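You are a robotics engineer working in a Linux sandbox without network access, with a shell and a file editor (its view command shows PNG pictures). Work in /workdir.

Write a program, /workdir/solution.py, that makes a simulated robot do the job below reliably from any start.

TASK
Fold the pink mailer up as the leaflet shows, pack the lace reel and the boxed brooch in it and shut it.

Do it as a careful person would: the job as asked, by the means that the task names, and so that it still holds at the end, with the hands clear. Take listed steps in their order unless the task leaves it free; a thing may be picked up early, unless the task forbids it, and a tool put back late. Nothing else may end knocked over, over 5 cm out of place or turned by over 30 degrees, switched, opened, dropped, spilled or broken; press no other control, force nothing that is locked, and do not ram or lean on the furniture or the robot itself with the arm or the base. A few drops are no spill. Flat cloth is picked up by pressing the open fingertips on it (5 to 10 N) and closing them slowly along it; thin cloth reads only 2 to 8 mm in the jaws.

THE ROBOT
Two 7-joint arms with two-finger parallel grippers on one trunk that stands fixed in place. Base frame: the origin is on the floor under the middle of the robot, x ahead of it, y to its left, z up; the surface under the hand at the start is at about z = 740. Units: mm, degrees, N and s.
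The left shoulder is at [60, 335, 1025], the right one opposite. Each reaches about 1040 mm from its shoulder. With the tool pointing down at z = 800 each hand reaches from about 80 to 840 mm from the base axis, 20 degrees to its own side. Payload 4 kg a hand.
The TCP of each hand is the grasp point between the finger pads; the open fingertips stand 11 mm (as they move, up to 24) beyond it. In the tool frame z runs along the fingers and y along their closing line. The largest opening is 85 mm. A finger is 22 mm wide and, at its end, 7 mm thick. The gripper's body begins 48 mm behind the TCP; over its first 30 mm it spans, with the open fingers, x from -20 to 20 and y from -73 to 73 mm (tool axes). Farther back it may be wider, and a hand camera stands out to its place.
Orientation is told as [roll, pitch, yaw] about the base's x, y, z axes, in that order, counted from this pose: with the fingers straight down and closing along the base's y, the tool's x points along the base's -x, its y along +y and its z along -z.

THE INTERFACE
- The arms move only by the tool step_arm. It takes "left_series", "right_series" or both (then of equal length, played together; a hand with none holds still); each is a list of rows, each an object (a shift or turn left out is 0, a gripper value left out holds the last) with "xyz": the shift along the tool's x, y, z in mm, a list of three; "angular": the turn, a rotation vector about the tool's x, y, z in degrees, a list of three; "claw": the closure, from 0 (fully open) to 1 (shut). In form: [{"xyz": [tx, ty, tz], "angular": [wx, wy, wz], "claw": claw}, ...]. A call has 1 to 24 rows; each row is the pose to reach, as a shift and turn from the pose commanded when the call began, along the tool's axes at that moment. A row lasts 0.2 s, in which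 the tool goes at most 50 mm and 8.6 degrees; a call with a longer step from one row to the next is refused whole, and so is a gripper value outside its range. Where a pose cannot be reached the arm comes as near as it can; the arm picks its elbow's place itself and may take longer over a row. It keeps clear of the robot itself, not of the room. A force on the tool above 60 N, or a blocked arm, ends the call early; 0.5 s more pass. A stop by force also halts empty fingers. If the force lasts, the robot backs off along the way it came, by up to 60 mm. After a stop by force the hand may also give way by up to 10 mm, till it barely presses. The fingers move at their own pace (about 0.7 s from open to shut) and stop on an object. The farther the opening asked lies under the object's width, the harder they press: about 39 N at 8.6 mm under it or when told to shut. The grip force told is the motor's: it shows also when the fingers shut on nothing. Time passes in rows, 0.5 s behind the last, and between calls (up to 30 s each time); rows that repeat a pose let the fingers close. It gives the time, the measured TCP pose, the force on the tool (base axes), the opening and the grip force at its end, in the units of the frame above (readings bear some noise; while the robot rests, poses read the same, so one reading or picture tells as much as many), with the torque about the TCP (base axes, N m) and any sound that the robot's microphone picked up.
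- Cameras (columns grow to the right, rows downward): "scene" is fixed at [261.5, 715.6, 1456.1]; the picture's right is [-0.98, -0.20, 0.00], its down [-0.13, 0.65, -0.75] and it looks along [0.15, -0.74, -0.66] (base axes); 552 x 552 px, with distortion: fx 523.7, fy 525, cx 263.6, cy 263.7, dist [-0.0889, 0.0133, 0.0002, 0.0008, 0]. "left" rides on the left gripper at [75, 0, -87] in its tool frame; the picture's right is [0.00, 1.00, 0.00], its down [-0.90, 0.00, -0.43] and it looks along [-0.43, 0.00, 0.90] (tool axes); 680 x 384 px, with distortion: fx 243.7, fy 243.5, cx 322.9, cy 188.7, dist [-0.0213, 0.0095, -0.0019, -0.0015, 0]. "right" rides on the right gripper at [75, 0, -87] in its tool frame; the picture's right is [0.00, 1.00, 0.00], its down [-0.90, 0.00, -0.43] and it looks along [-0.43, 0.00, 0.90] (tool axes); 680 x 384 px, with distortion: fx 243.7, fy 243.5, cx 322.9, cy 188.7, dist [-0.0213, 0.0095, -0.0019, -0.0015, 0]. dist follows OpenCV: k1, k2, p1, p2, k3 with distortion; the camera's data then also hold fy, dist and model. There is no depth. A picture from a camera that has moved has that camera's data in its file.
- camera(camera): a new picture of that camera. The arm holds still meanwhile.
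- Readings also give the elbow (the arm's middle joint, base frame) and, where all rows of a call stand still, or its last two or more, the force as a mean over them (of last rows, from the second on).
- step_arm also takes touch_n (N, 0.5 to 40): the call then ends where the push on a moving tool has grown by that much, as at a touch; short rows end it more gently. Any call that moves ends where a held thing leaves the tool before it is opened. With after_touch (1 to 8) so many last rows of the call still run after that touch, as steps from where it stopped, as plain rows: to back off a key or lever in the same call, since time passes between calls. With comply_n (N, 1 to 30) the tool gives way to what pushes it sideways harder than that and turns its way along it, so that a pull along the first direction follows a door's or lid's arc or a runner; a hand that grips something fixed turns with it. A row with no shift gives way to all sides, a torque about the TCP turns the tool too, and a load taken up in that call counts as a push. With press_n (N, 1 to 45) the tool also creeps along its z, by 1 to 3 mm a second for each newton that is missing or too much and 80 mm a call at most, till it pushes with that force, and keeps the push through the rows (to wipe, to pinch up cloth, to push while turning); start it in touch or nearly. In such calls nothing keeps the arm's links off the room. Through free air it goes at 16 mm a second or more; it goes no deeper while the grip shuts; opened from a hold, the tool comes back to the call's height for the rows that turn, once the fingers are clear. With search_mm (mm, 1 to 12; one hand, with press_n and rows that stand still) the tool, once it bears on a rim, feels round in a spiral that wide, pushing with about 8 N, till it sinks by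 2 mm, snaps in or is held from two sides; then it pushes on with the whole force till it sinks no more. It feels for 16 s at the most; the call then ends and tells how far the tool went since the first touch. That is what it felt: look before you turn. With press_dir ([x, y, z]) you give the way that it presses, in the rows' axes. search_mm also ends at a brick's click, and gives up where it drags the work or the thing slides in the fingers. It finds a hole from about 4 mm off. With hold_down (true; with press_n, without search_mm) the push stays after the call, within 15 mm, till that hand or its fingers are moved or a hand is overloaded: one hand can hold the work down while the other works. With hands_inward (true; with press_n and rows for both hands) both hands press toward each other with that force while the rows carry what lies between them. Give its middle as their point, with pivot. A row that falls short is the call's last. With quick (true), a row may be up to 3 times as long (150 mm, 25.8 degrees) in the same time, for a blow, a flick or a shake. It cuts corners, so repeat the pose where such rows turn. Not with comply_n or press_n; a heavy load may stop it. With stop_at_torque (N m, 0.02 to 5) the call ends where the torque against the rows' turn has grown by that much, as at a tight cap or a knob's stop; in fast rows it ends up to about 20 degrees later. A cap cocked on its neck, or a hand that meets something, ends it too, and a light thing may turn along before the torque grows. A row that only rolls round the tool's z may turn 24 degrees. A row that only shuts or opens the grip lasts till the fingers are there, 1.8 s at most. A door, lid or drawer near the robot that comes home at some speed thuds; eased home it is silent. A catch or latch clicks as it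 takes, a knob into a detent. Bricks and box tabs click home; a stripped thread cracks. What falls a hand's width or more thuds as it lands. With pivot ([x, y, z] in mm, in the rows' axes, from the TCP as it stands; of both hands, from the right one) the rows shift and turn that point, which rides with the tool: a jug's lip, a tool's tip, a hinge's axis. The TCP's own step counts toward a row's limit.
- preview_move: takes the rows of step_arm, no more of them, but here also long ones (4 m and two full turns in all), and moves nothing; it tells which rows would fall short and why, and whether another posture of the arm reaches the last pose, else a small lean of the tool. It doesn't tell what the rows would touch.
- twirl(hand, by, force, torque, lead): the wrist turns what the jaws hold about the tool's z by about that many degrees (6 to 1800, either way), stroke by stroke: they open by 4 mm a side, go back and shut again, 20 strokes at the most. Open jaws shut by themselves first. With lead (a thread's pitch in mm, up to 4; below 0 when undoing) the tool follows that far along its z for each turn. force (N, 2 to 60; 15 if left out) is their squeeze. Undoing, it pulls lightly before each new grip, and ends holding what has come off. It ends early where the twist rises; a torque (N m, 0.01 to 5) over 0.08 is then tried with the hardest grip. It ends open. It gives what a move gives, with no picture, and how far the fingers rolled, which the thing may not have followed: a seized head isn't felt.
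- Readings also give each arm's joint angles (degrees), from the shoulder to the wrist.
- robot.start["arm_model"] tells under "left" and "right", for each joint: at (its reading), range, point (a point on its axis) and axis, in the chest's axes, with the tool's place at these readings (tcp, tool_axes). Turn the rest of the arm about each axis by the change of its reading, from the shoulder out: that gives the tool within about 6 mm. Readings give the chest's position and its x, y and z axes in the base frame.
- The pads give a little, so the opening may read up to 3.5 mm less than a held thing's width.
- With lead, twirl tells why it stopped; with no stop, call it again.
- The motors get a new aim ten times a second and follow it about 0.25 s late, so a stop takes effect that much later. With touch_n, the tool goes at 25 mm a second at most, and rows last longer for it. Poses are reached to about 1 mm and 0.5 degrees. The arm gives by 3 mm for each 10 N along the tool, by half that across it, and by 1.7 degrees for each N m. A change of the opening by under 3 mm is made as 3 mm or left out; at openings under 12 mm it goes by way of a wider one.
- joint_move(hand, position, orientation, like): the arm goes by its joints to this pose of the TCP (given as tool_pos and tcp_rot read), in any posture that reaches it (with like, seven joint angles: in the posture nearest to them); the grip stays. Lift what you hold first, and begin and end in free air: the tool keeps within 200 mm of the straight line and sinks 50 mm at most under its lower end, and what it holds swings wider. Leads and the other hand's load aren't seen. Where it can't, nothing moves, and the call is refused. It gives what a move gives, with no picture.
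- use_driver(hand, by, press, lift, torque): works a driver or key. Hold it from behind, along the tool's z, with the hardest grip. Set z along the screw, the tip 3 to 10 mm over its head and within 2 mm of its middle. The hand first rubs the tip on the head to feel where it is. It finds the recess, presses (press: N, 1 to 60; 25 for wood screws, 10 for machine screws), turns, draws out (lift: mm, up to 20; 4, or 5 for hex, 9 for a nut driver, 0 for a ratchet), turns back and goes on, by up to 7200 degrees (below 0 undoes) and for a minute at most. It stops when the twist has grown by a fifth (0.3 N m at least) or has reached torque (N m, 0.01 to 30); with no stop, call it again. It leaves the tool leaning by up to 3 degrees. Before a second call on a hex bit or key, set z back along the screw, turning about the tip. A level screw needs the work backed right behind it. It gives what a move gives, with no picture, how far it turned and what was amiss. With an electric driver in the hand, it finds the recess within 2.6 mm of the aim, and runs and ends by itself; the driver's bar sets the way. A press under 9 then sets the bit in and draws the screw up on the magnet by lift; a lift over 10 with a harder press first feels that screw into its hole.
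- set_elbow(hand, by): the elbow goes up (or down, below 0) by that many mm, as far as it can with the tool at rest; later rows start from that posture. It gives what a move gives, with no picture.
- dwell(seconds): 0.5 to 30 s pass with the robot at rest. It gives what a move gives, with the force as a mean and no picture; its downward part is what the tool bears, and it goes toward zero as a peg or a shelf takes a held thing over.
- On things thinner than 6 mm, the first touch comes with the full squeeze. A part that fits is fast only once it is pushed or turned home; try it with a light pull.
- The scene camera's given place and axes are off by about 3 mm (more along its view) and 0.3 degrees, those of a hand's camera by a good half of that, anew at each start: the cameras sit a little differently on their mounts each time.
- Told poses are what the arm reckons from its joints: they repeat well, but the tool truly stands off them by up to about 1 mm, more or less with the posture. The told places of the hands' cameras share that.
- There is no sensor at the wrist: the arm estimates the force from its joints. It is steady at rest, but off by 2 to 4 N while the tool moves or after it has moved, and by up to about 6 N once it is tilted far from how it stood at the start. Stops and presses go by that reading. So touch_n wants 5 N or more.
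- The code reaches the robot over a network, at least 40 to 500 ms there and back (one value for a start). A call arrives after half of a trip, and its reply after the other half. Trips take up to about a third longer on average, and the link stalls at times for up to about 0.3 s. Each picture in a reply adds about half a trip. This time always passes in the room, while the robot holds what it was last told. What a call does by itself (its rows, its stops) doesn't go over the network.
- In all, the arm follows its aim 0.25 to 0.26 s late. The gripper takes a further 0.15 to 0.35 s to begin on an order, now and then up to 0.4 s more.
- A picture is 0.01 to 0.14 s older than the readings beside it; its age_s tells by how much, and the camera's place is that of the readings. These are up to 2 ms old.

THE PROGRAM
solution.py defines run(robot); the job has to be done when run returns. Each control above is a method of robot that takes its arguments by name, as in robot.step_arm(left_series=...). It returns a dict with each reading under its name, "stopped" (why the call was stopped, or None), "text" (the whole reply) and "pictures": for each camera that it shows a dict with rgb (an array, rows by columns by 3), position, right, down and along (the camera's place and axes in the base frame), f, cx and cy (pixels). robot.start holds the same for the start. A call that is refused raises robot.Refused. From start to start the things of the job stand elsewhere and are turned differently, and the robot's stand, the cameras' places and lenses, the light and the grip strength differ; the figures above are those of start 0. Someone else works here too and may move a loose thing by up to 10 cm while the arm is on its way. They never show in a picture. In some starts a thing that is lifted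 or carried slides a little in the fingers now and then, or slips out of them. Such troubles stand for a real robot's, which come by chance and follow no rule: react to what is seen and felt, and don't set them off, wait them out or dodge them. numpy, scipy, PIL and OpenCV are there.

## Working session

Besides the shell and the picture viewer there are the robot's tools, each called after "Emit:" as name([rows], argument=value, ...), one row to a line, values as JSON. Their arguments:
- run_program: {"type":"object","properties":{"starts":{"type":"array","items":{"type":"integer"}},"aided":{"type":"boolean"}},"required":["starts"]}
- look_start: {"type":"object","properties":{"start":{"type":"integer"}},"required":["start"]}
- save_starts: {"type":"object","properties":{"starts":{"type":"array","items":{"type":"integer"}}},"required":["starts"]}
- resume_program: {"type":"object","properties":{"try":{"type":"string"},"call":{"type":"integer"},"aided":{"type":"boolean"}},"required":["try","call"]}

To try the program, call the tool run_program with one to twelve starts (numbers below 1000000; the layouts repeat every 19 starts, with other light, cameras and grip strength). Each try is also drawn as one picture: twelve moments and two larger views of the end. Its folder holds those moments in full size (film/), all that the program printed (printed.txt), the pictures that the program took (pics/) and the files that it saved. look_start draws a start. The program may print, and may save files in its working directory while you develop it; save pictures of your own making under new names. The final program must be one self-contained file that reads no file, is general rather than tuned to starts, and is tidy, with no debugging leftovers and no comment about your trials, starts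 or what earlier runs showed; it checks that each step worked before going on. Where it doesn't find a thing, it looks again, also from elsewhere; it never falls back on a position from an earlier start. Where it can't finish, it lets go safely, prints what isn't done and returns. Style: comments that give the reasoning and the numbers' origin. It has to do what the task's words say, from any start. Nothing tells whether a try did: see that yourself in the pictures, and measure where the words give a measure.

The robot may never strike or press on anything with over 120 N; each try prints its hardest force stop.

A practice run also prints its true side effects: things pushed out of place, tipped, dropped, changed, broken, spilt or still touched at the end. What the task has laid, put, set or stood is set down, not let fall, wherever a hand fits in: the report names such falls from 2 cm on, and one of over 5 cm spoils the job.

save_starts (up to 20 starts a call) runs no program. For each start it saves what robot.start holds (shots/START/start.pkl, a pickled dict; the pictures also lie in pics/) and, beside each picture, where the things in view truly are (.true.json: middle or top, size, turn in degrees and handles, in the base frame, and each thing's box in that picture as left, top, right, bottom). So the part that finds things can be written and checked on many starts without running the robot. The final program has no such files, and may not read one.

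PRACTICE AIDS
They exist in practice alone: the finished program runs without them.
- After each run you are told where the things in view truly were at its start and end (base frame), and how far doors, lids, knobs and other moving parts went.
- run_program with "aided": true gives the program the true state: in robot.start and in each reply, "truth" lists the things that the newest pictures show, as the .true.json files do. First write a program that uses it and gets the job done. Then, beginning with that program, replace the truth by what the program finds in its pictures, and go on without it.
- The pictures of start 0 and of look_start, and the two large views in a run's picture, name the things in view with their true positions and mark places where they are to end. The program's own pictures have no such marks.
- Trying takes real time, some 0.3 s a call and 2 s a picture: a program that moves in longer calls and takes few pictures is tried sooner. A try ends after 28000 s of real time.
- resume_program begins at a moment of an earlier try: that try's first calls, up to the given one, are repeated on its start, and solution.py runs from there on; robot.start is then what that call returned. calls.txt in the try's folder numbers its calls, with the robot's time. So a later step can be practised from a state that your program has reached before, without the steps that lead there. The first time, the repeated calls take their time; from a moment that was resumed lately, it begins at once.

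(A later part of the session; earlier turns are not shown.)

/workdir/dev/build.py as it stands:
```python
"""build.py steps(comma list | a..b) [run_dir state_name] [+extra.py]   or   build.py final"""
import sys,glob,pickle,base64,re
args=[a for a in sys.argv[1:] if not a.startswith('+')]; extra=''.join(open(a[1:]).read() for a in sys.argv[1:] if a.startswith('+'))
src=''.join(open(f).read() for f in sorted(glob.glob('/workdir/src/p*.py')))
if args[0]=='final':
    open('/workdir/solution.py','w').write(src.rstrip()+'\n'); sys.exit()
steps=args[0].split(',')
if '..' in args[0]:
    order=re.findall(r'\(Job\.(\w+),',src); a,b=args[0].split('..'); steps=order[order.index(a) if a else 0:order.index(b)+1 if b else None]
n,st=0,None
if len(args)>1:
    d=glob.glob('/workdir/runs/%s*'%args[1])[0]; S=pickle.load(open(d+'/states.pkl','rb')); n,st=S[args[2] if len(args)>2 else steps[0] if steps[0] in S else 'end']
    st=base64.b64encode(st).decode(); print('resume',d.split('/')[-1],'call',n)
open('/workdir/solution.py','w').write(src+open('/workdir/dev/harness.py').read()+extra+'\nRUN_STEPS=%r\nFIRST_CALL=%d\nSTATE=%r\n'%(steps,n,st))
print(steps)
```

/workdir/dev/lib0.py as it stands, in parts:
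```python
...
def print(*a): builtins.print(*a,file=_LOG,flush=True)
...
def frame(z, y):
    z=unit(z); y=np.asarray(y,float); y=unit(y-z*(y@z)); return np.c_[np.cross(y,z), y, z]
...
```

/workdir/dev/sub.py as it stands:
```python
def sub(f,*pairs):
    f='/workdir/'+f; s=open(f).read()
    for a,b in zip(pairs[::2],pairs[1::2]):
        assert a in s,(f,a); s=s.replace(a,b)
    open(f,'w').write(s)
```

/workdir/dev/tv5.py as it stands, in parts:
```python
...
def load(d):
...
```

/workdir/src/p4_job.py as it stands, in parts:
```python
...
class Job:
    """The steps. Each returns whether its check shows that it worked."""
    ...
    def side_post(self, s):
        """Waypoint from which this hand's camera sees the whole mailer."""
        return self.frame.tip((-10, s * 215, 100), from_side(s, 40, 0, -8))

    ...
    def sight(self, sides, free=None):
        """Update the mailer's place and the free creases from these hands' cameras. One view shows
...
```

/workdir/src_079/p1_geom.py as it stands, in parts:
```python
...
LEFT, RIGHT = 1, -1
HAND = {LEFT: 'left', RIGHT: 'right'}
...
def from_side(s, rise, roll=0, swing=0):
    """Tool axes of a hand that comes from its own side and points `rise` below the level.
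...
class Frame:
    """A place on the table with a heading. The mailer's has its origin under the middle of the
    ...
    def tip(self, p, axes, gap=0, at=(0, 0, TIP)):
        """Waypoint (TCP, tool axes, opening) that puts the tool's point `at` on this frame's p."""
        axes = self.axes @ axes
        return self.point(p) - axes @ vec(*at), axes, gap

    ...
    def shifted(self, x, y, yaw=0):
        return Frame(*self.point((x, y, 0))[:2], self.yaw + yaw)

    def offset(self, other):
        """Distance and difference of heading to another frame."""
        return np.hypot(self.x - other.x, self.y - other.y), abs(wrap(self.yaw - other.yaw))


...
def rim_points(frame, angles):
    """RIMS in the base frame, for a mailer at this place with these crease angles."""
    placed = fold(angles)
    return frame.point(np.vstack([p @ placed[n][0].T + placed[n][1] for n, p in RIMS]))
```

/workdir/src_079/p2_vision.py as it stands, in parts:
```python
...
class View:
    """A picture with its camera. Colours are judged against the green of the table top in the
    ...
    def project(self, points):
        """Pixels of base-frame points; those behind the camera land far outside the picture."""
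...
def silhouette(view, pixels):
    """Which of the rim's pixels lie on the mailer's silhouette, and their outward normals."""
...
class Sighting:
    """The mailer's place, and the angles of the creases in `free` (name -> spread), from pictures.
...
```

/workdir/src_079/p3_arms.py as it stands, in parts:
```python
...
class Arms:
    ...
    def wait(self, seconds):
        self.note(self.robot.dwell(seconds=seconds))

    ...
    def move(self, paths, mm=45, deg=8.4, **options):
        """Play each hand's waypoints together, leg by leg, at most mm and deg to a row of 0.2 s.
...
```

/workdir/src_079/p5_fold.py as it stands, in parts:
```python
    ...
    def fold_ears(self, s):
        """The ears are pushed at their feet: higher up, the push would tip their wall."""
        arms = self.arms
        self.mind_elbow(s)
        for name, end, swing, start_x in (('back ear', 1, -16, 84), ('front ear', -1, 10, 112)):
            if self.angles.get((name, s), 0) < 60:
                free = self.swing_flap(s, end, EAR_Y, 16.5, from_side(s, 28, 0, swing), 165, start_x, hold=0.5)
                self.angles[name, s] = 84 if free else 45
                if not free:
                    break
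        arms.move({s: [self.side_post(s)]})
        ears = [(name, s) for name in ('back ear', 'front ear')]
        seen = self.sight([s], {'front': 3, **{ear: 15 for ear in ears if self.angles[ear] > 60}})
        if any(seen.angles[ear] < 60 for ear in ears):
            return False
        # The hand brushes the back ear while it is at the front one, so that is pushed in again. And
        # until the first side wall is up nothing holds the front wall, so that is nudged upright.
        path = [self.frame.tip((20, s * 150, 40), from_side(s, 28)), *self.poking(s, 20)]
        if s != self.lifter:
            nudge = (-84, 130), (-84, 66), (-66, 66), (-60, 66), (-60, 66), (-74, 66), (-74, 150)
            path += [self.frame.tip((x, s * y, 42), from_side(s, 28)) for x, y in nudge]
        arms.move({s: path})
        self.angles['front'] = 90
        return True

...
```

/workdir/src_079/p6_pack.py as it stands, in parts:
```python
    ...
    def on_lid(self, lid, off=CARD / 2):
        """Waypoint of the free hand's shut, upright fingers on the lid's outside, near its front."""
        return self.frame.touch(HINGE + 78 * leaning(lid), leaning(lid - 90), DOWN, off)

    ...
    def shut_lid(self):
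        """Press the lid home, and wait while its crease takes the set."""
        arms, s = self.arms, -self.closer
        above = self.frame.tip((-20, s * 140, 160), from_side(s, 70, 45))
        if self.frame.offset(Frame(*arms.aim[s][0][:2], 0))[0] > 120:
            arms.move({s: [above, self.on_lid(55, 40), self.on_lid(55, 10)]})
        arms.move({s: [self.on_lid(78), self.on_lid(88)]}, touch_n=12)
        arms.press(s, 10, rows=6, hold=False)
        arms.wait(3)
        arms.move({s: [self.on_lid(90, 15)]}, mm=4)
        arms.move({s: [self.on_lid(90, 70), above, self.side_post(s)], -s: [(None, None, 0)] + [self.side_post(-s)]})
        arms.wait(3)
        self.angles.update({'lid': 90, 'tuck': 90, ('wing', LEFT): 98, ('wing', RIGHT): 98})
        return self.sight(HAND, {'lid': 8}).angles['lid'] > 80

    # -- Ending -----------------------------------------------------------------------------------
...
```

```bash
cd /workdir && grep -A2 "pack_brooch done" runs/081_start62/log.txt | cut -c1-100; cat > dev/x4.py <<'E'
_sl = Job.shut_lid
def shut_lid(self):
    if getattr(self, 'once', 0): return _sl(self)
    self.once = 1
    arms, s = self.arms, -self.closer
    above = self.frame.tip((-20, s * 140, 160), from_side(s, 70, 45))
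    arms.move({s: [self.on_lid(60, 70), above, self.side_post(s)], -s: [(None, None, 0)] + [self.side_post(-s)]})
    self.angles.update({'lid': 90, 'tuck': 90, ('wing', LEFT): 98, ('wing', RIGHT): 98})
    return self.sight(HAND, {'lid': 8}).angles['lid'] > 80
Job.shut_lid = shut_lid
E
python dev/build.py shut_lid.. 081_start69 +dev/x4.py
```

```text
== pack_brooch done; call 136; frame [427.2  -5.7   1.1] err [ 0.2 -0.7  0.1]
    lace reel true [21.5 26.6 12. ] 97.0 0 seen [21.5 26.6  0. ] 0.0
    boxed brooch true [ -9.6 -32.8  12. ] -89.0 0 seen [ -9.7 -33.8   0. ] 1.0
resume 081_start69 call 178
['shut_lid', 'clear_hands']
```

```bash
cd /workdir && grep -B2 "tuck_in done" runs/081_start69/log.txt | cut -c1-120; sed -n 177,180p runs/081_start69/calls.txt
```

```text
177 t367 tuck_in:1436 l F0,0,5 e3 g16  llw=152  
178 t369 tuck_in:1437 l F-2,2,2 e2 g16 [426 -107 -1 t0] llw=103  
== tuck_in done; call 178; frame [ 429.3 -121.2   -0.6] err [  3.3 -14.2   0.4]
177 367.4 s step_arm
178 369.0 s step_arm
179 370.9 s step_arm
180 372.7 s step_arm
```

Emit:
resume_program(try="081_start69", call=178, aided=true)

```text
start 69: the program ran to its end; ended at 376 s after 4 calls; force stops 0; side effects: none; picture: runs/082_start69/film.png
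truly, at the start (base frame, mm): pink mailer middle [390.0, -80.0, 741.0], turned -104.0 degrees; lace reel middle [410.0, 203.0, 749.0], turned -142.0 degrees; pink mailer inside top [394.0, -81.0, 743.0], turned -104.0 degrees; boxed brooch middle [384.0, -476.0, 749.0], turned -106.0 degrees; pink mailer left inner wall middle [434.0, 98.0, 741.0], turned to -0.0 degrees (shut 90.0, open 0.0); pink mailer left wall top middle [426.0, 65.0, 741.0], turned to -0.0 degrees (shut 90.0, open 0.0); pink mailer left back ear middle [494.0, 0.0, 741.0], turned to 0.0 degrees (shut 90.0, open 0.0); pink mailer left outer wall middle [418.0, 32.0, 741.0], turned to -0.0 degrees (shut 90.0, open 0.0); pink mailer left lid wing middle [572.0, -28.0, 741.0], turned to 0.0 degrees (shut 90.0, open 0.0); pink mailer left front ear middle [336.0, 39.0, 741.0], turned to -0.0 degrees (shut 90.0, open 0.0); pink mailer back wall middle [470.0, -100.0, 741.0], turned to -0.0 degrees (shut 90.0, open 0.0); pink mailer lid middle [549.0, -120.0, 741.0], turned to -0.0 degrees (shut 90.0, open 0.0); pink mailer tuck flap middle [625.0, -139.0, 741.0], turned to -0.0 degrees (shut 90.0, open 0.0); pink mailer right inner wall middle [345.0, -258.0, 741.0], turned to -0.0 degrees (shut 90.0, open 0.0); pink mailer front wall middle [310.0, -60.0, 741.0], turned to 0.0 degrees (shut 90.0, open 0.0); pink mailer right lid wing middle [526.0, -212.0, 741.0], turned to 0.0 degrees (shut 90.0, open 0.0)
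truly, at the end (base frame, mm): pink mailer middle [426.0, -107.0, 741.0], turned -91.0 degrees; pink mailer left wall top middle [428.0, -27.0, 804.0], turned to 92.8 degrees (shut 90.0, open 0.0); pink mailer right wall top middle [424.0, -187.0, 804.0], turned to 94.3 degrees (shut 90.0, open 0.0); pink mailer right lid wing middle [420.0, -177.0, 804.0], turned to 94.2 degrees (shut 90.0, open 0.0); pink mailer left lid wing middle [423.0, -40.0, 805.0], turned to 103.3 degrees (shut 90.0, open 0.0); pink mailer left outer wall middle [428.0, -24.0, 773.0], turned to 89.6 degrees (shut 90.0, open 0.0); pink mailer right outer wall middle [424.0, -191.0, 773.0], turned to 89.6 degrees (shut 90.0, open 0.0); pink mailer right inner wall middle [425.0, -183.0, 773.0], turned to 85.0 degrees (shut 90.0, open 0.0); pink mailer lid middle [431.0, -107.0, 825.0], turned to 64.2 degrees (shut 90.0, open 0.0); pink mailer tuck flap middle [382.0, -106.0, 819.0], turned to 105.7 degrees (shut 90.0, open 0.0); pink mailer front wall middle [374.0, -106.0, 773.0], turned to 89.4 degrees (shut 90.0, open 0.0); pink mailer back wall middle [477.0, -108.0, 773.0], turned to 91.1 degrees (shut 90.0, open 0.0)
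truly, parts that move: pink mailer left inner wall turns from 90 (shut) to 0 (open) degrees: -0 at the start, -0 to 110.6 on the way, 86.5 at the end; pink mailer left wall top turns from 90 (shut) to 0 (open) degrees: -0 at the start, -0 to 98.7 on the way, 92.8 at the end; pink mailer left back ear turns from 90 (shut) to 0 (open) degrees: 0 at the start, -0.8 to 161.7 on the way, 89.5 at the end; pink mailer left outer wall turns from 90 (shut) to 0 (open) degrees: -0 at the start, -0 to 90.4 on the way, 89.6 at the end; pink mailer left lid wing turns from 90 (shut) to 0 (open) degrees: 0 at the start, 0 to 172 on the way, 103.3 at the end; pink mailer left front ear turns from 90 (shut) to 0 (open) degrees: -0 at the start, -39.8 to 163.4 on the way, 89.4 at the end; pink mailer back wall turns from 90 (shut) to 0 (open) degrees: -0 at the start, -0 to 91.2 on the way, 91.1 at the end; pink mailer lid turns from 90 (shut) to 0 (open) degrees: -0 at the start, -0 to 65.4 on the way, 64.2 at the end
```

```bash
cd /workdir && cut -c1-150 runs/082_start69/log.txt
```

```text
179 t374 shut_lid:1662 l F-2,1,0 e2 g0 r F1,0,-1 e0 g0 [426 -107 -1 t0] fw=89 l=64 lbe=90 lfe=89 liw=86 llw=103 low=90 lwt=93 rbe=90 rfe=89 riw=85 rlw
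   sight [ 0.8  1.5 -0.3] +- [0.2 0.3 0.2] n212 l 90(64)
== shut_lid done; call 181; frame [ 426.8 -105.5   -1.3] err [ 0.8  1.5 -0.3]
    lace reel true [19.5 27.3 12. ] -143.0 0 seen [23.6 14.1  0. ] 0.0
    boxed brooch true [ -9.5 -30.2  12. ] -91.0 0 seen [ -5.  -45.6   0. ] -1.0
182 t376 clear_hands:1458 l F-2,2,1 e2 g85 r F1,1,-1 e1 g85    
== clear_hands done; call 182; frame [ 426.8 -105.5   -1.3] err [ 0.8  1.5 -0.3]
ALL DONE fw=89 l=64 lbe=90 lfe=89 liw=86 llw=103 low=90 lwt=93 rbe=90 rfe=89 riw=85 rlw=94 row=90 rwt=94 tf=106
```

```bash
cd /workdir && cat > dev/tv9.py <<'E'
import sys; A=sys.argv[1:]; sys.argv=['x']
exec(open('/workdir/dev/tv5.py').read().split("if __name__")[0])
for a in A:
  for d in sorted(glob.glob('/workdir/runs/%s*'%a)):
    R=pickle.load(open(d+'/record.pkl','rb')); r=[r for r in R if r[0]=='sight'][-1]
    if r[3][1]!={'lid':8}: continue
    files=sorted(glob.glob(d+'/pics/*.png'))[-2:]; V=[]
    for f in files:
        pic=json.load(open(f[:-4]+'.json')); pic['rgb']=np.array(Image.open(f).convert('RGB')); V.append(View(pic,r[5][LEFT if 'left' in f else RIGHT]))
    t=''
    for prior in (65,72):
        s=Sighting(V,Frame(*r[1]),{**r[2],'lid':prior},{'lid':8}); t+='  %.1f n%d'%(s.angles['lid'],s.support)
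    print(d[-11:],t,flush=True)
E
python dev/tv9.py 082 081 080 070 069 065
```

```text
082_start69   78.1 n253  77.4 n274
081_start48   78.0 n204  75.9 n187
081_start53   78.0 n233  77.3 n233
081_start57   77.0 n245  77.2 n259
081_start58   78.4 n232  76.1 n220
081_start62   78.6 n246  77.4 n262
081_start66   79.3 n244  80.5 n214
081_start68   77.6 n182  80.6 n173
081_start69   77.9 n223  76.2 n223
080_start51   89.2 n139  88.6 n150
080_start59   78.5 n218  77.8 n234
070_start10   89.2 n170  88.4 n172
070_start15   89.2 n202  88.4 n206
070_start16   79.8 n220  82.3 n223
/070_start7   88.8 n226  87.8 n236
069_start13   85.8 n184  88.0 n172
/069_start2   89.1 n191  88.1 n194
065_start17   79.1 n213  77.6 n233
065_start20   76.8 n202  75.7 n205
065_start24   80.5 n206  79.4 n205
065_start31   78.4 n235  76.3 n222
```

```bash
cd /workdir && cat > /tmp/v.py <<'E'
import sys; sys.argv=['x']
exec(open('/workdir/dev/tv5.py').read().split("if __name__")[0])
rows=[]
for d in ('/workdir/runs/082_start69','/workdir/runs/081_start69'):
    R=pickle.load(open(d+'/record.pkl','rb')); r=[r for r in R if r[0]=='sight'][-1]
    files=sorted(glob.glob(d+'/pics/*.png'))[-2:]; V=[]
    for f in files:
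        pic=json.load(open(f[:-4]+'.json')); pic['rgb']=np.array(Image.open(f).convert('RGB')); V.append(View(pic,r[5][LEFT if 'left' in f else RIGHT]))
    s=Sighting(V,Frame(*r[1]),{**r[2],'lid':65},{'lid':8}); print(files,{k:round(v) for k,v in s.angles.items()})
    row=[]
    for v in V:
        im=cv2.resize(v.rgb.astype(np.uint8),None,fx=2,fy=2); px=v.project(rim_points(s.frame,s.angles)); i,_=silhouette(v,px)
        for p in px[i]: cv2.circle(im,tuple(np.round(2*p).astype(int)),1,(0,0,255),-1)
        row.append(im[60:460,440:900])
    rows.append(np.hstack(row))
Image.fromarray(np.vstack(rows)).save('/workdir/m3.png')
E
python /tmp/v.py
```

```text
['/workdir/runs/082_start69/pics/214_left.png', '/workdir/runs/082_start69/pics/215_right.png'] {'back': 90, 'lid': 78, 'front': 90, ('front ear', 1): 84, ('front ear', -1): 84, ('back ear', -1): 82, ('outer', -1): 89, ('top', -1): 90, ('inner', -1): 90, ('back ear', 1): 82, ('outer', 1): 90, ('top', 1): 90, ('inner', 1): 90, ('wing', 1): 98, ('wing', -1): 98, 'tuck': 90}
['/workdir/runs/081_start69/pics/218_left.png', '/workdir/runs/081_start69/pics/219_right.png'] {'back': 90, 'lid': 78, 'front': 90, ('front ear', 1): 84, ('front ear', -1): 84, ('back ear', -1): 82, ('outer', -1): 89, ('top', -1): 90, ('inner', -1): 90, ('back ear', 1): 82, ('outer', 1): 90, ('top', 1): 90, ('inner', 1): 90, ('wing', 1): 98, ('wing', -1): 98, 'tuck': 90}
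```

View /workdir/m3.png

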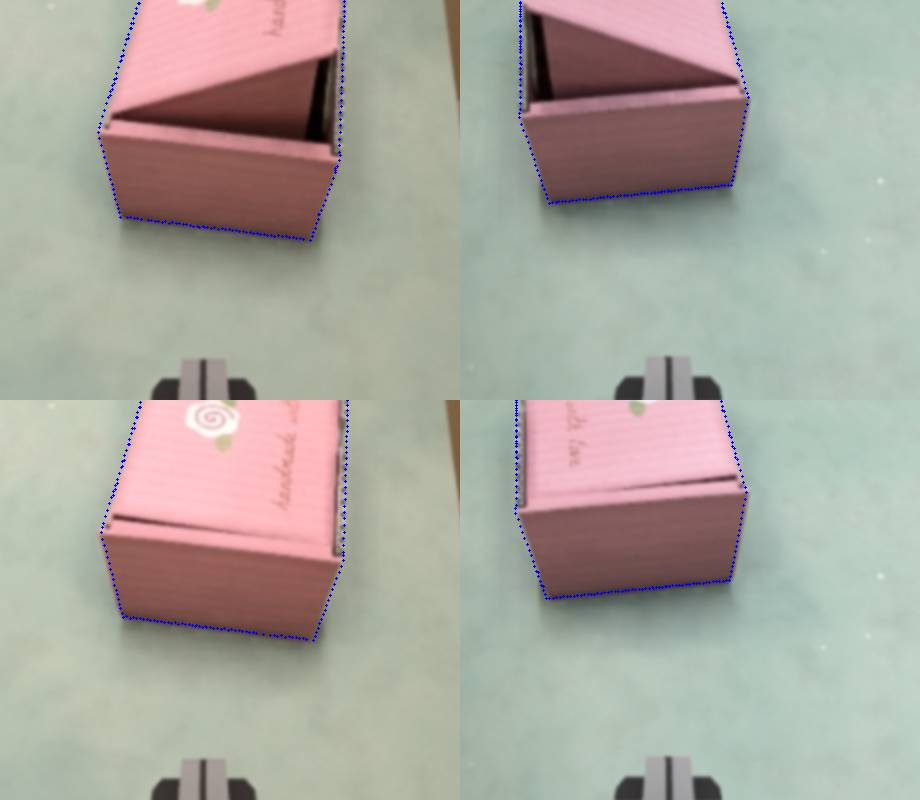

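```bash
cd /workdir && cat > /tmp/e.py <<'E'
exec(open('dev/sub.py').read())
sub('src/p6_pack.py','''        arms.move({s: [self.on_lid(90, 70), above, self.side_post(s)], -s: [(None, None, 0)] + [self.side_post(-s)]})
        arms.wait(3)
        self.angles.update({'lid': 90, 'tuck': 90, ('wing', LEFT): 98, ('wing', RIGHT): 98})
        return self.sight(HAND, {'lid': 8}).angles['lid'] > 80
''','''        # Seen from low down, a lid ajar shows against the table. The fit starts from one, since a
        # shut lid fits inside any outline.
        low = {side: self.frame.tip((-10, side * 215, 90), from_side(side, 22, 0, -8)) for side in HAND}
        arms.move({s: [self.on_lid(90, 70), above, low[s]], -s: [(None, None, 0), low[-s]]})
        arms.wait(3)
        self.angles.update({'lid': 70, 'tuck': 90, ('wing', LEFT): 98, ('wing', RIGHT): 98})
        return self.sight(HAND, {'lid': 8}).angles['lid'] > 83
''')
sub('dev/x4.py','''    arms.move({s: [self.on_lid(60, 70), above, self.side_post(s)], -s: [(None, None, 0)] + [self.side_post(-s)]})
    self.angles.update({'lid': 90,''','''    low = {side: self.frame.tip((-10, side * 215, 90), from_side(side, 22, 0, -8)) for side in HAND}
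    arms.move({s: [self.on_lid(60, 70), above, low[s]], -s: [(None, None, 0), low[-s]]})
    self.angles.update({'lid': 70,''', "> 80", "> 83")
E
python /tmp/e.py; python dev/build.py shut_lid.. 081_start69 +dev/x4.py
```

```text
resume 081_start69 call 178
['shut_lid', 'clear_hands']
```

Emit:
resume_program(try="081_start69", call=178, aided=true)

```text
start 69: the program ran to its end; ended at 398 s after 13 calls; force stops 0; side effects: none; picture: runs/083_start69/film.png
truly, at the start (base frame, mm): pink mailer middle [390.0, -80.0, 741.0], turned -104.0 degrees; lace reel middle [410.0, 203.0, 749.0], turned -142.0 degrees; pink mailer inside top [394.0, -81.0, 743.0], turned -104.0 degrees; boxed brooch middle [384.0, -476.0, 749.0], turned -106.0 degrees; pink mailer left inner wall middle [434.0, 98.0, 741.0], turned to -0.0 degrees (shut 90.0, open 0.0); pink mailer left wall top middle [426.0, 65.0, 741.0], turned to -0.0 degrees (shut 90.0, open 0.0); pink mailer left back ear middle [494.0, 0.0, 741.0], turned to 0.0 degrees (shut 90.0, open 0.0); pink mailer left outer wall middle [418.0, 32.0, 741.0], turned to -0.0 degrees (shut 90.0, open 0.0); pink mailer left lid wing middle [572.0, -28.0, 741.0], turned to 0.0 degrees (shut 90.0, open 0.0); pink mailer left front ear middle [336.0, 39.0, 741.0], turned to -0.0 degrees (shut 90.0, open 0.0); pink mailer back wall middle [470.0, -100.0, 741.0], turned to -0.0 degrees (shut 90.0, open 0.0); pink mailer lid middle [549.0, -120.0, 741.0], turned to -0.0 degrees (shut 90.0, open 0.0); pink mailer tuck flap middle [625.0, -139.0, 741.0], turned to -0.0 degrees (shut 90.0, open 0.0); pink mailer right inner wall middle [345.0, -258.0, 741.0], turned to -0.0 degrees (shut 90.0, open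 0.0); pink mailer front wall middle [310.0, -60.0, 741.0], turned to 0.0 degrees (shut 90.0, open 0.0); pink mailer right lid wing middle [526.0, -212.0, 741.0], turned to 0.0 degrees (shut 90.0, open 0.0)
truly, at the end (base frame, mm): pink mailer middle [423.0, -107.0, 741.0], turned -91.0 degrees; pink mailer right wall top middle [421.0, -187.0, 804.0], turned to 94.3 degrees (shut 90.0, open 0.0); pink mailer left wall top middle [424.0, -26.0, 804.0], turned to 92.8 degrees (shut 90.0, open 0.0); pink mailer right outer wall middle [421.0, -190.0, 773.0], turned to 89.6 degrees (shut 90.0, open 0.0); pink mailer left outer wall middle [424.0, -23.0, 773.0], turned to 89.6 degrees (shut 90.0, open 0.0); pink mailer right lid wing middle [423.0, -177.0, 779.0], turned to 94.2 degrees (shut 90.0, open 0.0); pink mailer right inner wall middle [421.0, -183.0, 773.0], turned to 85.0 degrees (shut 90.0, open 0.0); pink mailer left lid wing middle [425.0, -40.0, 780.0], turned to 103.3 degrees (shut 90.0, open 0.0); pink mailer lid middle [423.0, -107.0, 802.0], turned to 91.5 degrees (shut 90.0, open 0.0); pink mailer front wall middle [371.0, -106.0, 773.0], turned to 89.2 degrees (shut 90.0, open 0.0); pink mailer tuck flap middle [374.0, -106.0, 772.0], turned to 88.1 degrees (shut 90.0, open 0.0); pink mailer back wall middle [474.0, -108.0, 773.0], turned to 91.2 degrees (shut 90.0, open 0.0)
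truly, parts that move: pink mailer left inner wall turns from 90 (shut) to 0 (open) degrees: -0 at the start, -0 to 86.5 on the way, 86.5 at the end; pink mailer left wall top turns from 90 (shut) to 0 (open) degrees: -0 at the start, -0 to 92.8 on the way, 92.8 at the end; pink mailer left back ear turns from 90 (shut) to 0 (open) degrees: 0 at the start, 0 to 0 on the way, 0 at the end; pink mailer left outer wall turns from 90 (shut) to 0 (open) degrees: -0 at the start, -0 to 89.6 on the way, 89.6 at the end; pink mailer left lid wing turns from 90 (shut) to 0 (open) degrees: 0 at the start, 0 to 103.3 on the way, 103.3 at the end; pink mailer left front ear turns from 90 (shut) to 0 (open) degrees: -0 at the start, -0 to 89.4 on the way, 89.4 at the end; pink mailer back wall turns from 90 (shut) to 0 (open) degrees: -0 at the start, -0 to 91.2 on the way, 91.2 at the end; pink mailer lid turns from 90 (shut) to 0 (open) degrees: -0 at the start, -0 to 91.5 on the way, 91.5 at the end
```

```bash
cd /workdir && cut -c1-130 runs/083_start69/log.txt
```

```text
179 t374 shut_lid:1666 l F-2,1,2 e2 g0 r F2,0,-1 e1 g0 [426 -107 -1 t0] bw=91 fw=89 l=64 lfe=89 liw=86 llw=103 low=90 lwt=93 riw=8
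   sight [ 0.2  2.4 -0.1] +- [0.2 0.4 0.2] n374 l 80(64)
!! shut_lid did not work
182 t378 shut_lid:1445 r F1,1,0 e1 g0  rfe=89  
183 t381 shut_lid:1446 r F1,0,2 e2 g0 [423 -107 -1 t0] l=87 tf=93  
184 t383 shut_lid:1447 r F0,-2,11 e6 g0 z86.3 G26  l=92 tf=88  
185 t387 shut_lid:1448 l F-3,1,1 e2 g0 r F0,-1,10 e0 g0    
186 t388 shut_lid:1449 r F2,1,0 e3 g0    
187 t392 shut_lid:1453 l F-2,2,0 e2 g0 r F1,1,-1 e1 g0    
188 t396 shut_lid:1454 l F-2,2,0 e1 g0 r F1,0,-1 e1 g0    
   sight [-0.3  3.1 -0.3] +- [0.2 0.4 0.2] n269 l 92(92)
== shut_lid done; call 190; frame [ 422.7 -103.9   -1.3] err [-0.3  3.1 -0.3]
    lace reel true [22.5 27.4 12. ] -143.0 0 seen [27.8 12.6  0. ] 0.0
    boxed brooch true [ -6.5 -30.1  12. ] -91.0 0 seen [ -0.9 -47.1   0. ] -1.0
191 t398 clear_hands:1461 l F-1,2,0 e1 g85 r F-1,0,-2 e2 g85    
== clear_hands done; call 191; frame [ 422.7 -103.9   -1.3] err [-0.3  3.1 -0.3]
ALL DONE bw=91 fw=89 l=92 lfe=89 liw=86 llw=103 low=90 lwt=93 rfe=89 riw=85 rlw=94 row=90 rwt=94 tf=88
```

```bash
cd /workdir && cat > /tmp/v.py <<'E'
import sys; sys.argv=['x']
exec(open('/workdir/dev/tv5.py').read().split("if __name__")[0])
d='/workdir/runs/083_start69'
R=pickle.load(open(d+'/record.pkl','rb')); rs=[r for r in R if r[0]=='sight']
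F=sorted(glob.glob(d+'/pics/*.png'))[-4:]
for r,files in zip(rs,(F[:2],F[2:])):
    V=[]
    for f in files:
        pic=json.load(open(f[:-4]+'.json')); pic['rgb']=np.array(Image.open(f).convert('RGB')); V.append(View(pic,r[5][LEFT if 'left' in f else RIGHT]))
    for tuck in (90,108):
      for dy in (0,30,-30):
        s=Sighting(V,Frame(*r[1]).shifted(0,dy),{**r[2],'lid':70,'tuck':tuck},{'lid':8}); print(tuck,dy,round(s.angles['lid'],1),s.support,end=' | ')
    print()
E
python /tmp/v.py
```

```text
90 0 80.1 374 | 90 30 80.1 374 | 90 -30 80.1 376 | 108 0 66.6 386 | 108 30 66.6 379 | 108 -30 66.6 381 | 
90 0 91.6 269 | 90 30 91.7 272 | 90 -30 91.5 275 | 108 0 91.6 269 | 108 30 91.7 272 | 108 -30 91.5 275 | 
```

```bash
cd /workdir && python - <<'E'
exec(open('dev/sub.py').read())
sub('src/p6_pack.py',"{'lid': 70, 'tuck': 90,","{'lid': 70, 'tuck': 108,")
E
cat > dev/tv10.py <<'E'
# would the checks notice a step that had not worked? Earlier views are fitted with the later, hopeful guesses.
import sys; A=sys.argv[1:]; sys.argv=['x']
exec(open('/workdir/dev/tv5.py').read().split("if __name__")[0])
for a in A:
  for d in sorted(glob.glob('/workdir/runs/%s*'%a)):
    S=load(d); t=''
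    for c in S:
        f=c['free'] or {}
        if f=={'front':10,'lid':5} or (len(f)==1 and list(f)[0][0]=='front ear'):
            s=c['sides'][0]; ref=Sighting(c['views'],c['frame'],c['angles'],f); ears=[('back ear',s),('front ear',s)]
            r=Sighting(c['views'],ref.frame,{**ref.angles,**{e:84 for e in ears}},{'front':3,**{e:15 for e in ears}})
            t+=' ears %.0f %.0f'%tuple(r.angles[e] for e in ears)
            r=Sighting(c['views'],ref.frame,{**ref.angles,**{e:40 for e in ears}},{'front':3,**{e:15 for e in ears}})
            t+=' (from 40: %.0f %.0f)'%tuple(r.angles[e] for e in ears)
        if len(f)==3 and f.get('front')==3:
            s=c['sides'][0]; ears=[('back ear',s),('front ear',s)]
            r=Sighting(c['views'],c['frame'],{**c['angles'],**{e:40 for e in ears}},f)
            t+=' [folded, from 40: %.0f %.0f]'%tuple(r.angles[e] for e in ears)
        if f=={'back':10,'lid':5,'front':5}:
            ref=Sighting(c['views'],c['frame'],c['angles'],f)
            t+=' front'+''.join(' %.0f'%Sighting([v],ref.frame,{**ref.angles,'front':92,('front ear',1):-42,('front ear',-1):-42},{'front':15,'back':10}).angles['front'] for v in c['views'])
    print(d[-7:],t,flush=True)
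E
python dev/tv10.py 081
```

```text
start48  front 10 20 ears 84 84 (from 40: 2 -36) [folded, from 40: 40 40] ears 84 84 (from 40: 2 -36) [folded, from 40: 40 40]
start53  front 2 19 ears 84 84 (from 40: 3 -36) [folded, from 40: 40 40] ears 84 84 (from 40: 2 -37) [folded, from 40: 40 40]
start57  front 10 40 ears 84 84 (from 40: 2 -37) [folded, from 40: 40 40] ears 84 84 (from 40: 3 -37) [folded, from 40: 41 40]
start58  front 2 27 ears 84 84 (from 40: 2 -37) [folded, from 40: 40 39] ears 84 84 (from 40: 3 -37) [folded, from 40: 40 39]
start62  front 18 2 ears 84 84 (from 40: 3 -37) [folded, from 40: 40 40] ears 84 84 (from 40: 4 -37) [folded, from 40: 40 40]
start66  front 2 18 ears 84 84 (from 40: 3 -37) [folded, from 40: 40 39] ears 84 84 (from 40: 3 -37) [folded, from 40: 40 40]
start68  front 21 2 ears 84 84 (from 40: 2 -36) [folded, from 40: 40 40] ears 84 84 (from 40: 4 -36) [folded, from 40: 40 39]
start69  front 2 27 ears 84 84 (from 40: 2 -38) [folded, from 40: 40 40] ears 84 84 (from 40: 3 -37) [folded, from 40: 40 39]
```

```bash
cd /workdir && python - <<'E'
exec(open('dev/sub.py').read())
sub('src/p5_fold.py','''        ears = [(name, s) for name in ('back ear', 'front ear')]
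        seen = self.sight([s], {'front': 3, **{ear: 15 for ear in ears if self.angles[ear] > 60}})
        if any(seen.angles[ear] < 60 for ear in ears):
            return False
''','''        # An ear stands out of the outline only up to about 35 degrees, so the fit starts there.
        swung = [(name, s) for name in ('back ear', 'front ear') if self.angles[name, s] > 60]
        self.angles.update(dict.fromkeys(swung, 40))
        seen = self.sight([s], {'front': 3, **dict.fromkeys(swung, 15)})
        folded = [ear for ear in swung if seen.angles[ear] > 25]
        self.angles.update(dict.fromkeys(folded, 84))
        if len(folded) < 2:
            return False
''')
E
cat > dev/tv11.py <<'E'
import sys; A=sys.argv[1:]; sys.argv=['x']
exec(open('/workdir/dev/tv5.py').read().split("if __name__")[0])
def pic(f,m):
    p=json.load(open(f[:-4]+'.json')); p['rgb']=np.array(Image.open(f).convert('RGB')); return View(p,m)
for a in A:
  for d in sorted(glob.glob('/workdir/runs/%s*'%a)):
    R=pickle.load(open(d+'/record.pkl','rb')); files=sorted(f for f in glob.glob(d+'/pics/*.png') if not f.split('/')[-1].startswith('000'))
    k=0;t=''
    for r in R:
        if r[0]!='sight': k+=1; continue
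        f=r[3][1] if len(r[3])>1 else {}
        if len(f)==3 and f.get('front')==3:
            s=r[3][0][0]; v=pic(files[k],r[5][s]); ears=[e for e in f if e!='front']
            p=Sighting([v],Frame(*r[1]),r[2],f); q=Sighting([v],Frame(*r[1]),{**r[2],**dict.fromkeys(ears,40)},f)
            t+=' ears: d%.1f/%.1f fw%.0f/%.0f %.0f %.0f'%(*p.frame.offset(q.frame),p.angles['front'],q.angles['front'],*[q.angles[e] for e in ears])
            w=pic(files[k+1],r[5][s]); hope={**p.angles,('outer',s):90,('top',s):90,('inner',s):90}
            t+=' wall %.0f |'%Sighting([w],p.frame,hope,{'lid':5,('outer',s):5}).angles['outer',s]
    print(d[-7:],t,flush=True)
E
python dev/tv11.py 081 080 070 065
```

```text
start48  ears: d0.1/0.0 fw80/80 40 40 wall 42 | ears: d0.1/0.0 fw90/90 40 40 wall 86 |
start53  ears: d0.4/0.0 fw82/82 40 40 wall 46 | ears: d0.1/0.0 fw90/90 40 40 wall 87 |
start57  ears: d0.1/0.0 fw81/81 40 40 wall 76 | ears: d0.2/0.0 fw90/90 41 40 wall 93 |
start58  ears: d0.1/0.0 fw81/81 40 39 wall 40 | ears: d0.1/0.0 fw90/90 40 39 wall 93 |
start62  ears: d0.2/0.0 fw82/80 40 40 wall 70 | ears: d0.2/0.0 fw90/90 40 40 wall 83 |
start66  ears: d0.1/0.0 fw82/82 40 39 wall 47 | ears: d0.1/0.0 fw90/90 40 40 wall 93 |
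start68  ears: d0.5/0.0 fw81/80 40 40 wall 41 | ears: d1.8/0.2 fw91/90 40 39 wall 92 |
start69  ears: d0.0/0.0 fw82/81 40 40 wall 43 | ears: d0.1/0.0 fw90/90 40 39 wall 87 |
start51  ears: d0.1/0.0 fw80/80 40 40 wall 41 | ears: d0.1/0.0 fw90/90 40 40 wall 89 |
start59  ears: d0.1/0.0 fw81/81 39 39 wall 45 | ears: d0.3/0.1 fw90/90 39 39 wall 90 |
start10  ears: d0.1/0.0 fw80/80 40 40 wall 87 | ears: d0.3/0.0 fw90/90 40 40 wall 85 |
start15  ears: d0.1/0.0 fw81/81 41 40 wall 45 | ears: d0.2/0.0 fw89/89 40 39 wall 90 |
start16  ears: d0.0/0.0 fw80/80 40 40 wall 42 | ears: d0.2/0.0 fw92/91 40 39 wall 86 |
_start7  ears: d0.0/0.0 fw81/81 40 40 wall 44 | ears: d0.2/0.0 fw90/90 40 40 wall 70 |
start17  ears: d0.0/0.0 fw82/81 41 39 wall 43 | ears: d0.4/0.0 fw91/90 40 40 wall 88 |
start20  ears: d0.0/0.0 fw79/79 39 40 wall 42 | ears: d0.2/0.0 fw90/90 40 40 wall 78 |
start24  ears: d0.1/0.0 fw81/81 40 40 wall 82 | ears: d0.3/0.0 fw92/91 40 39 wall 82 |
start31  ears: d0.1/0.0 fw82/82 40 39 wall 44 | ears: d0.1/0.0 fw90/90 40 40 wall 93 |
```

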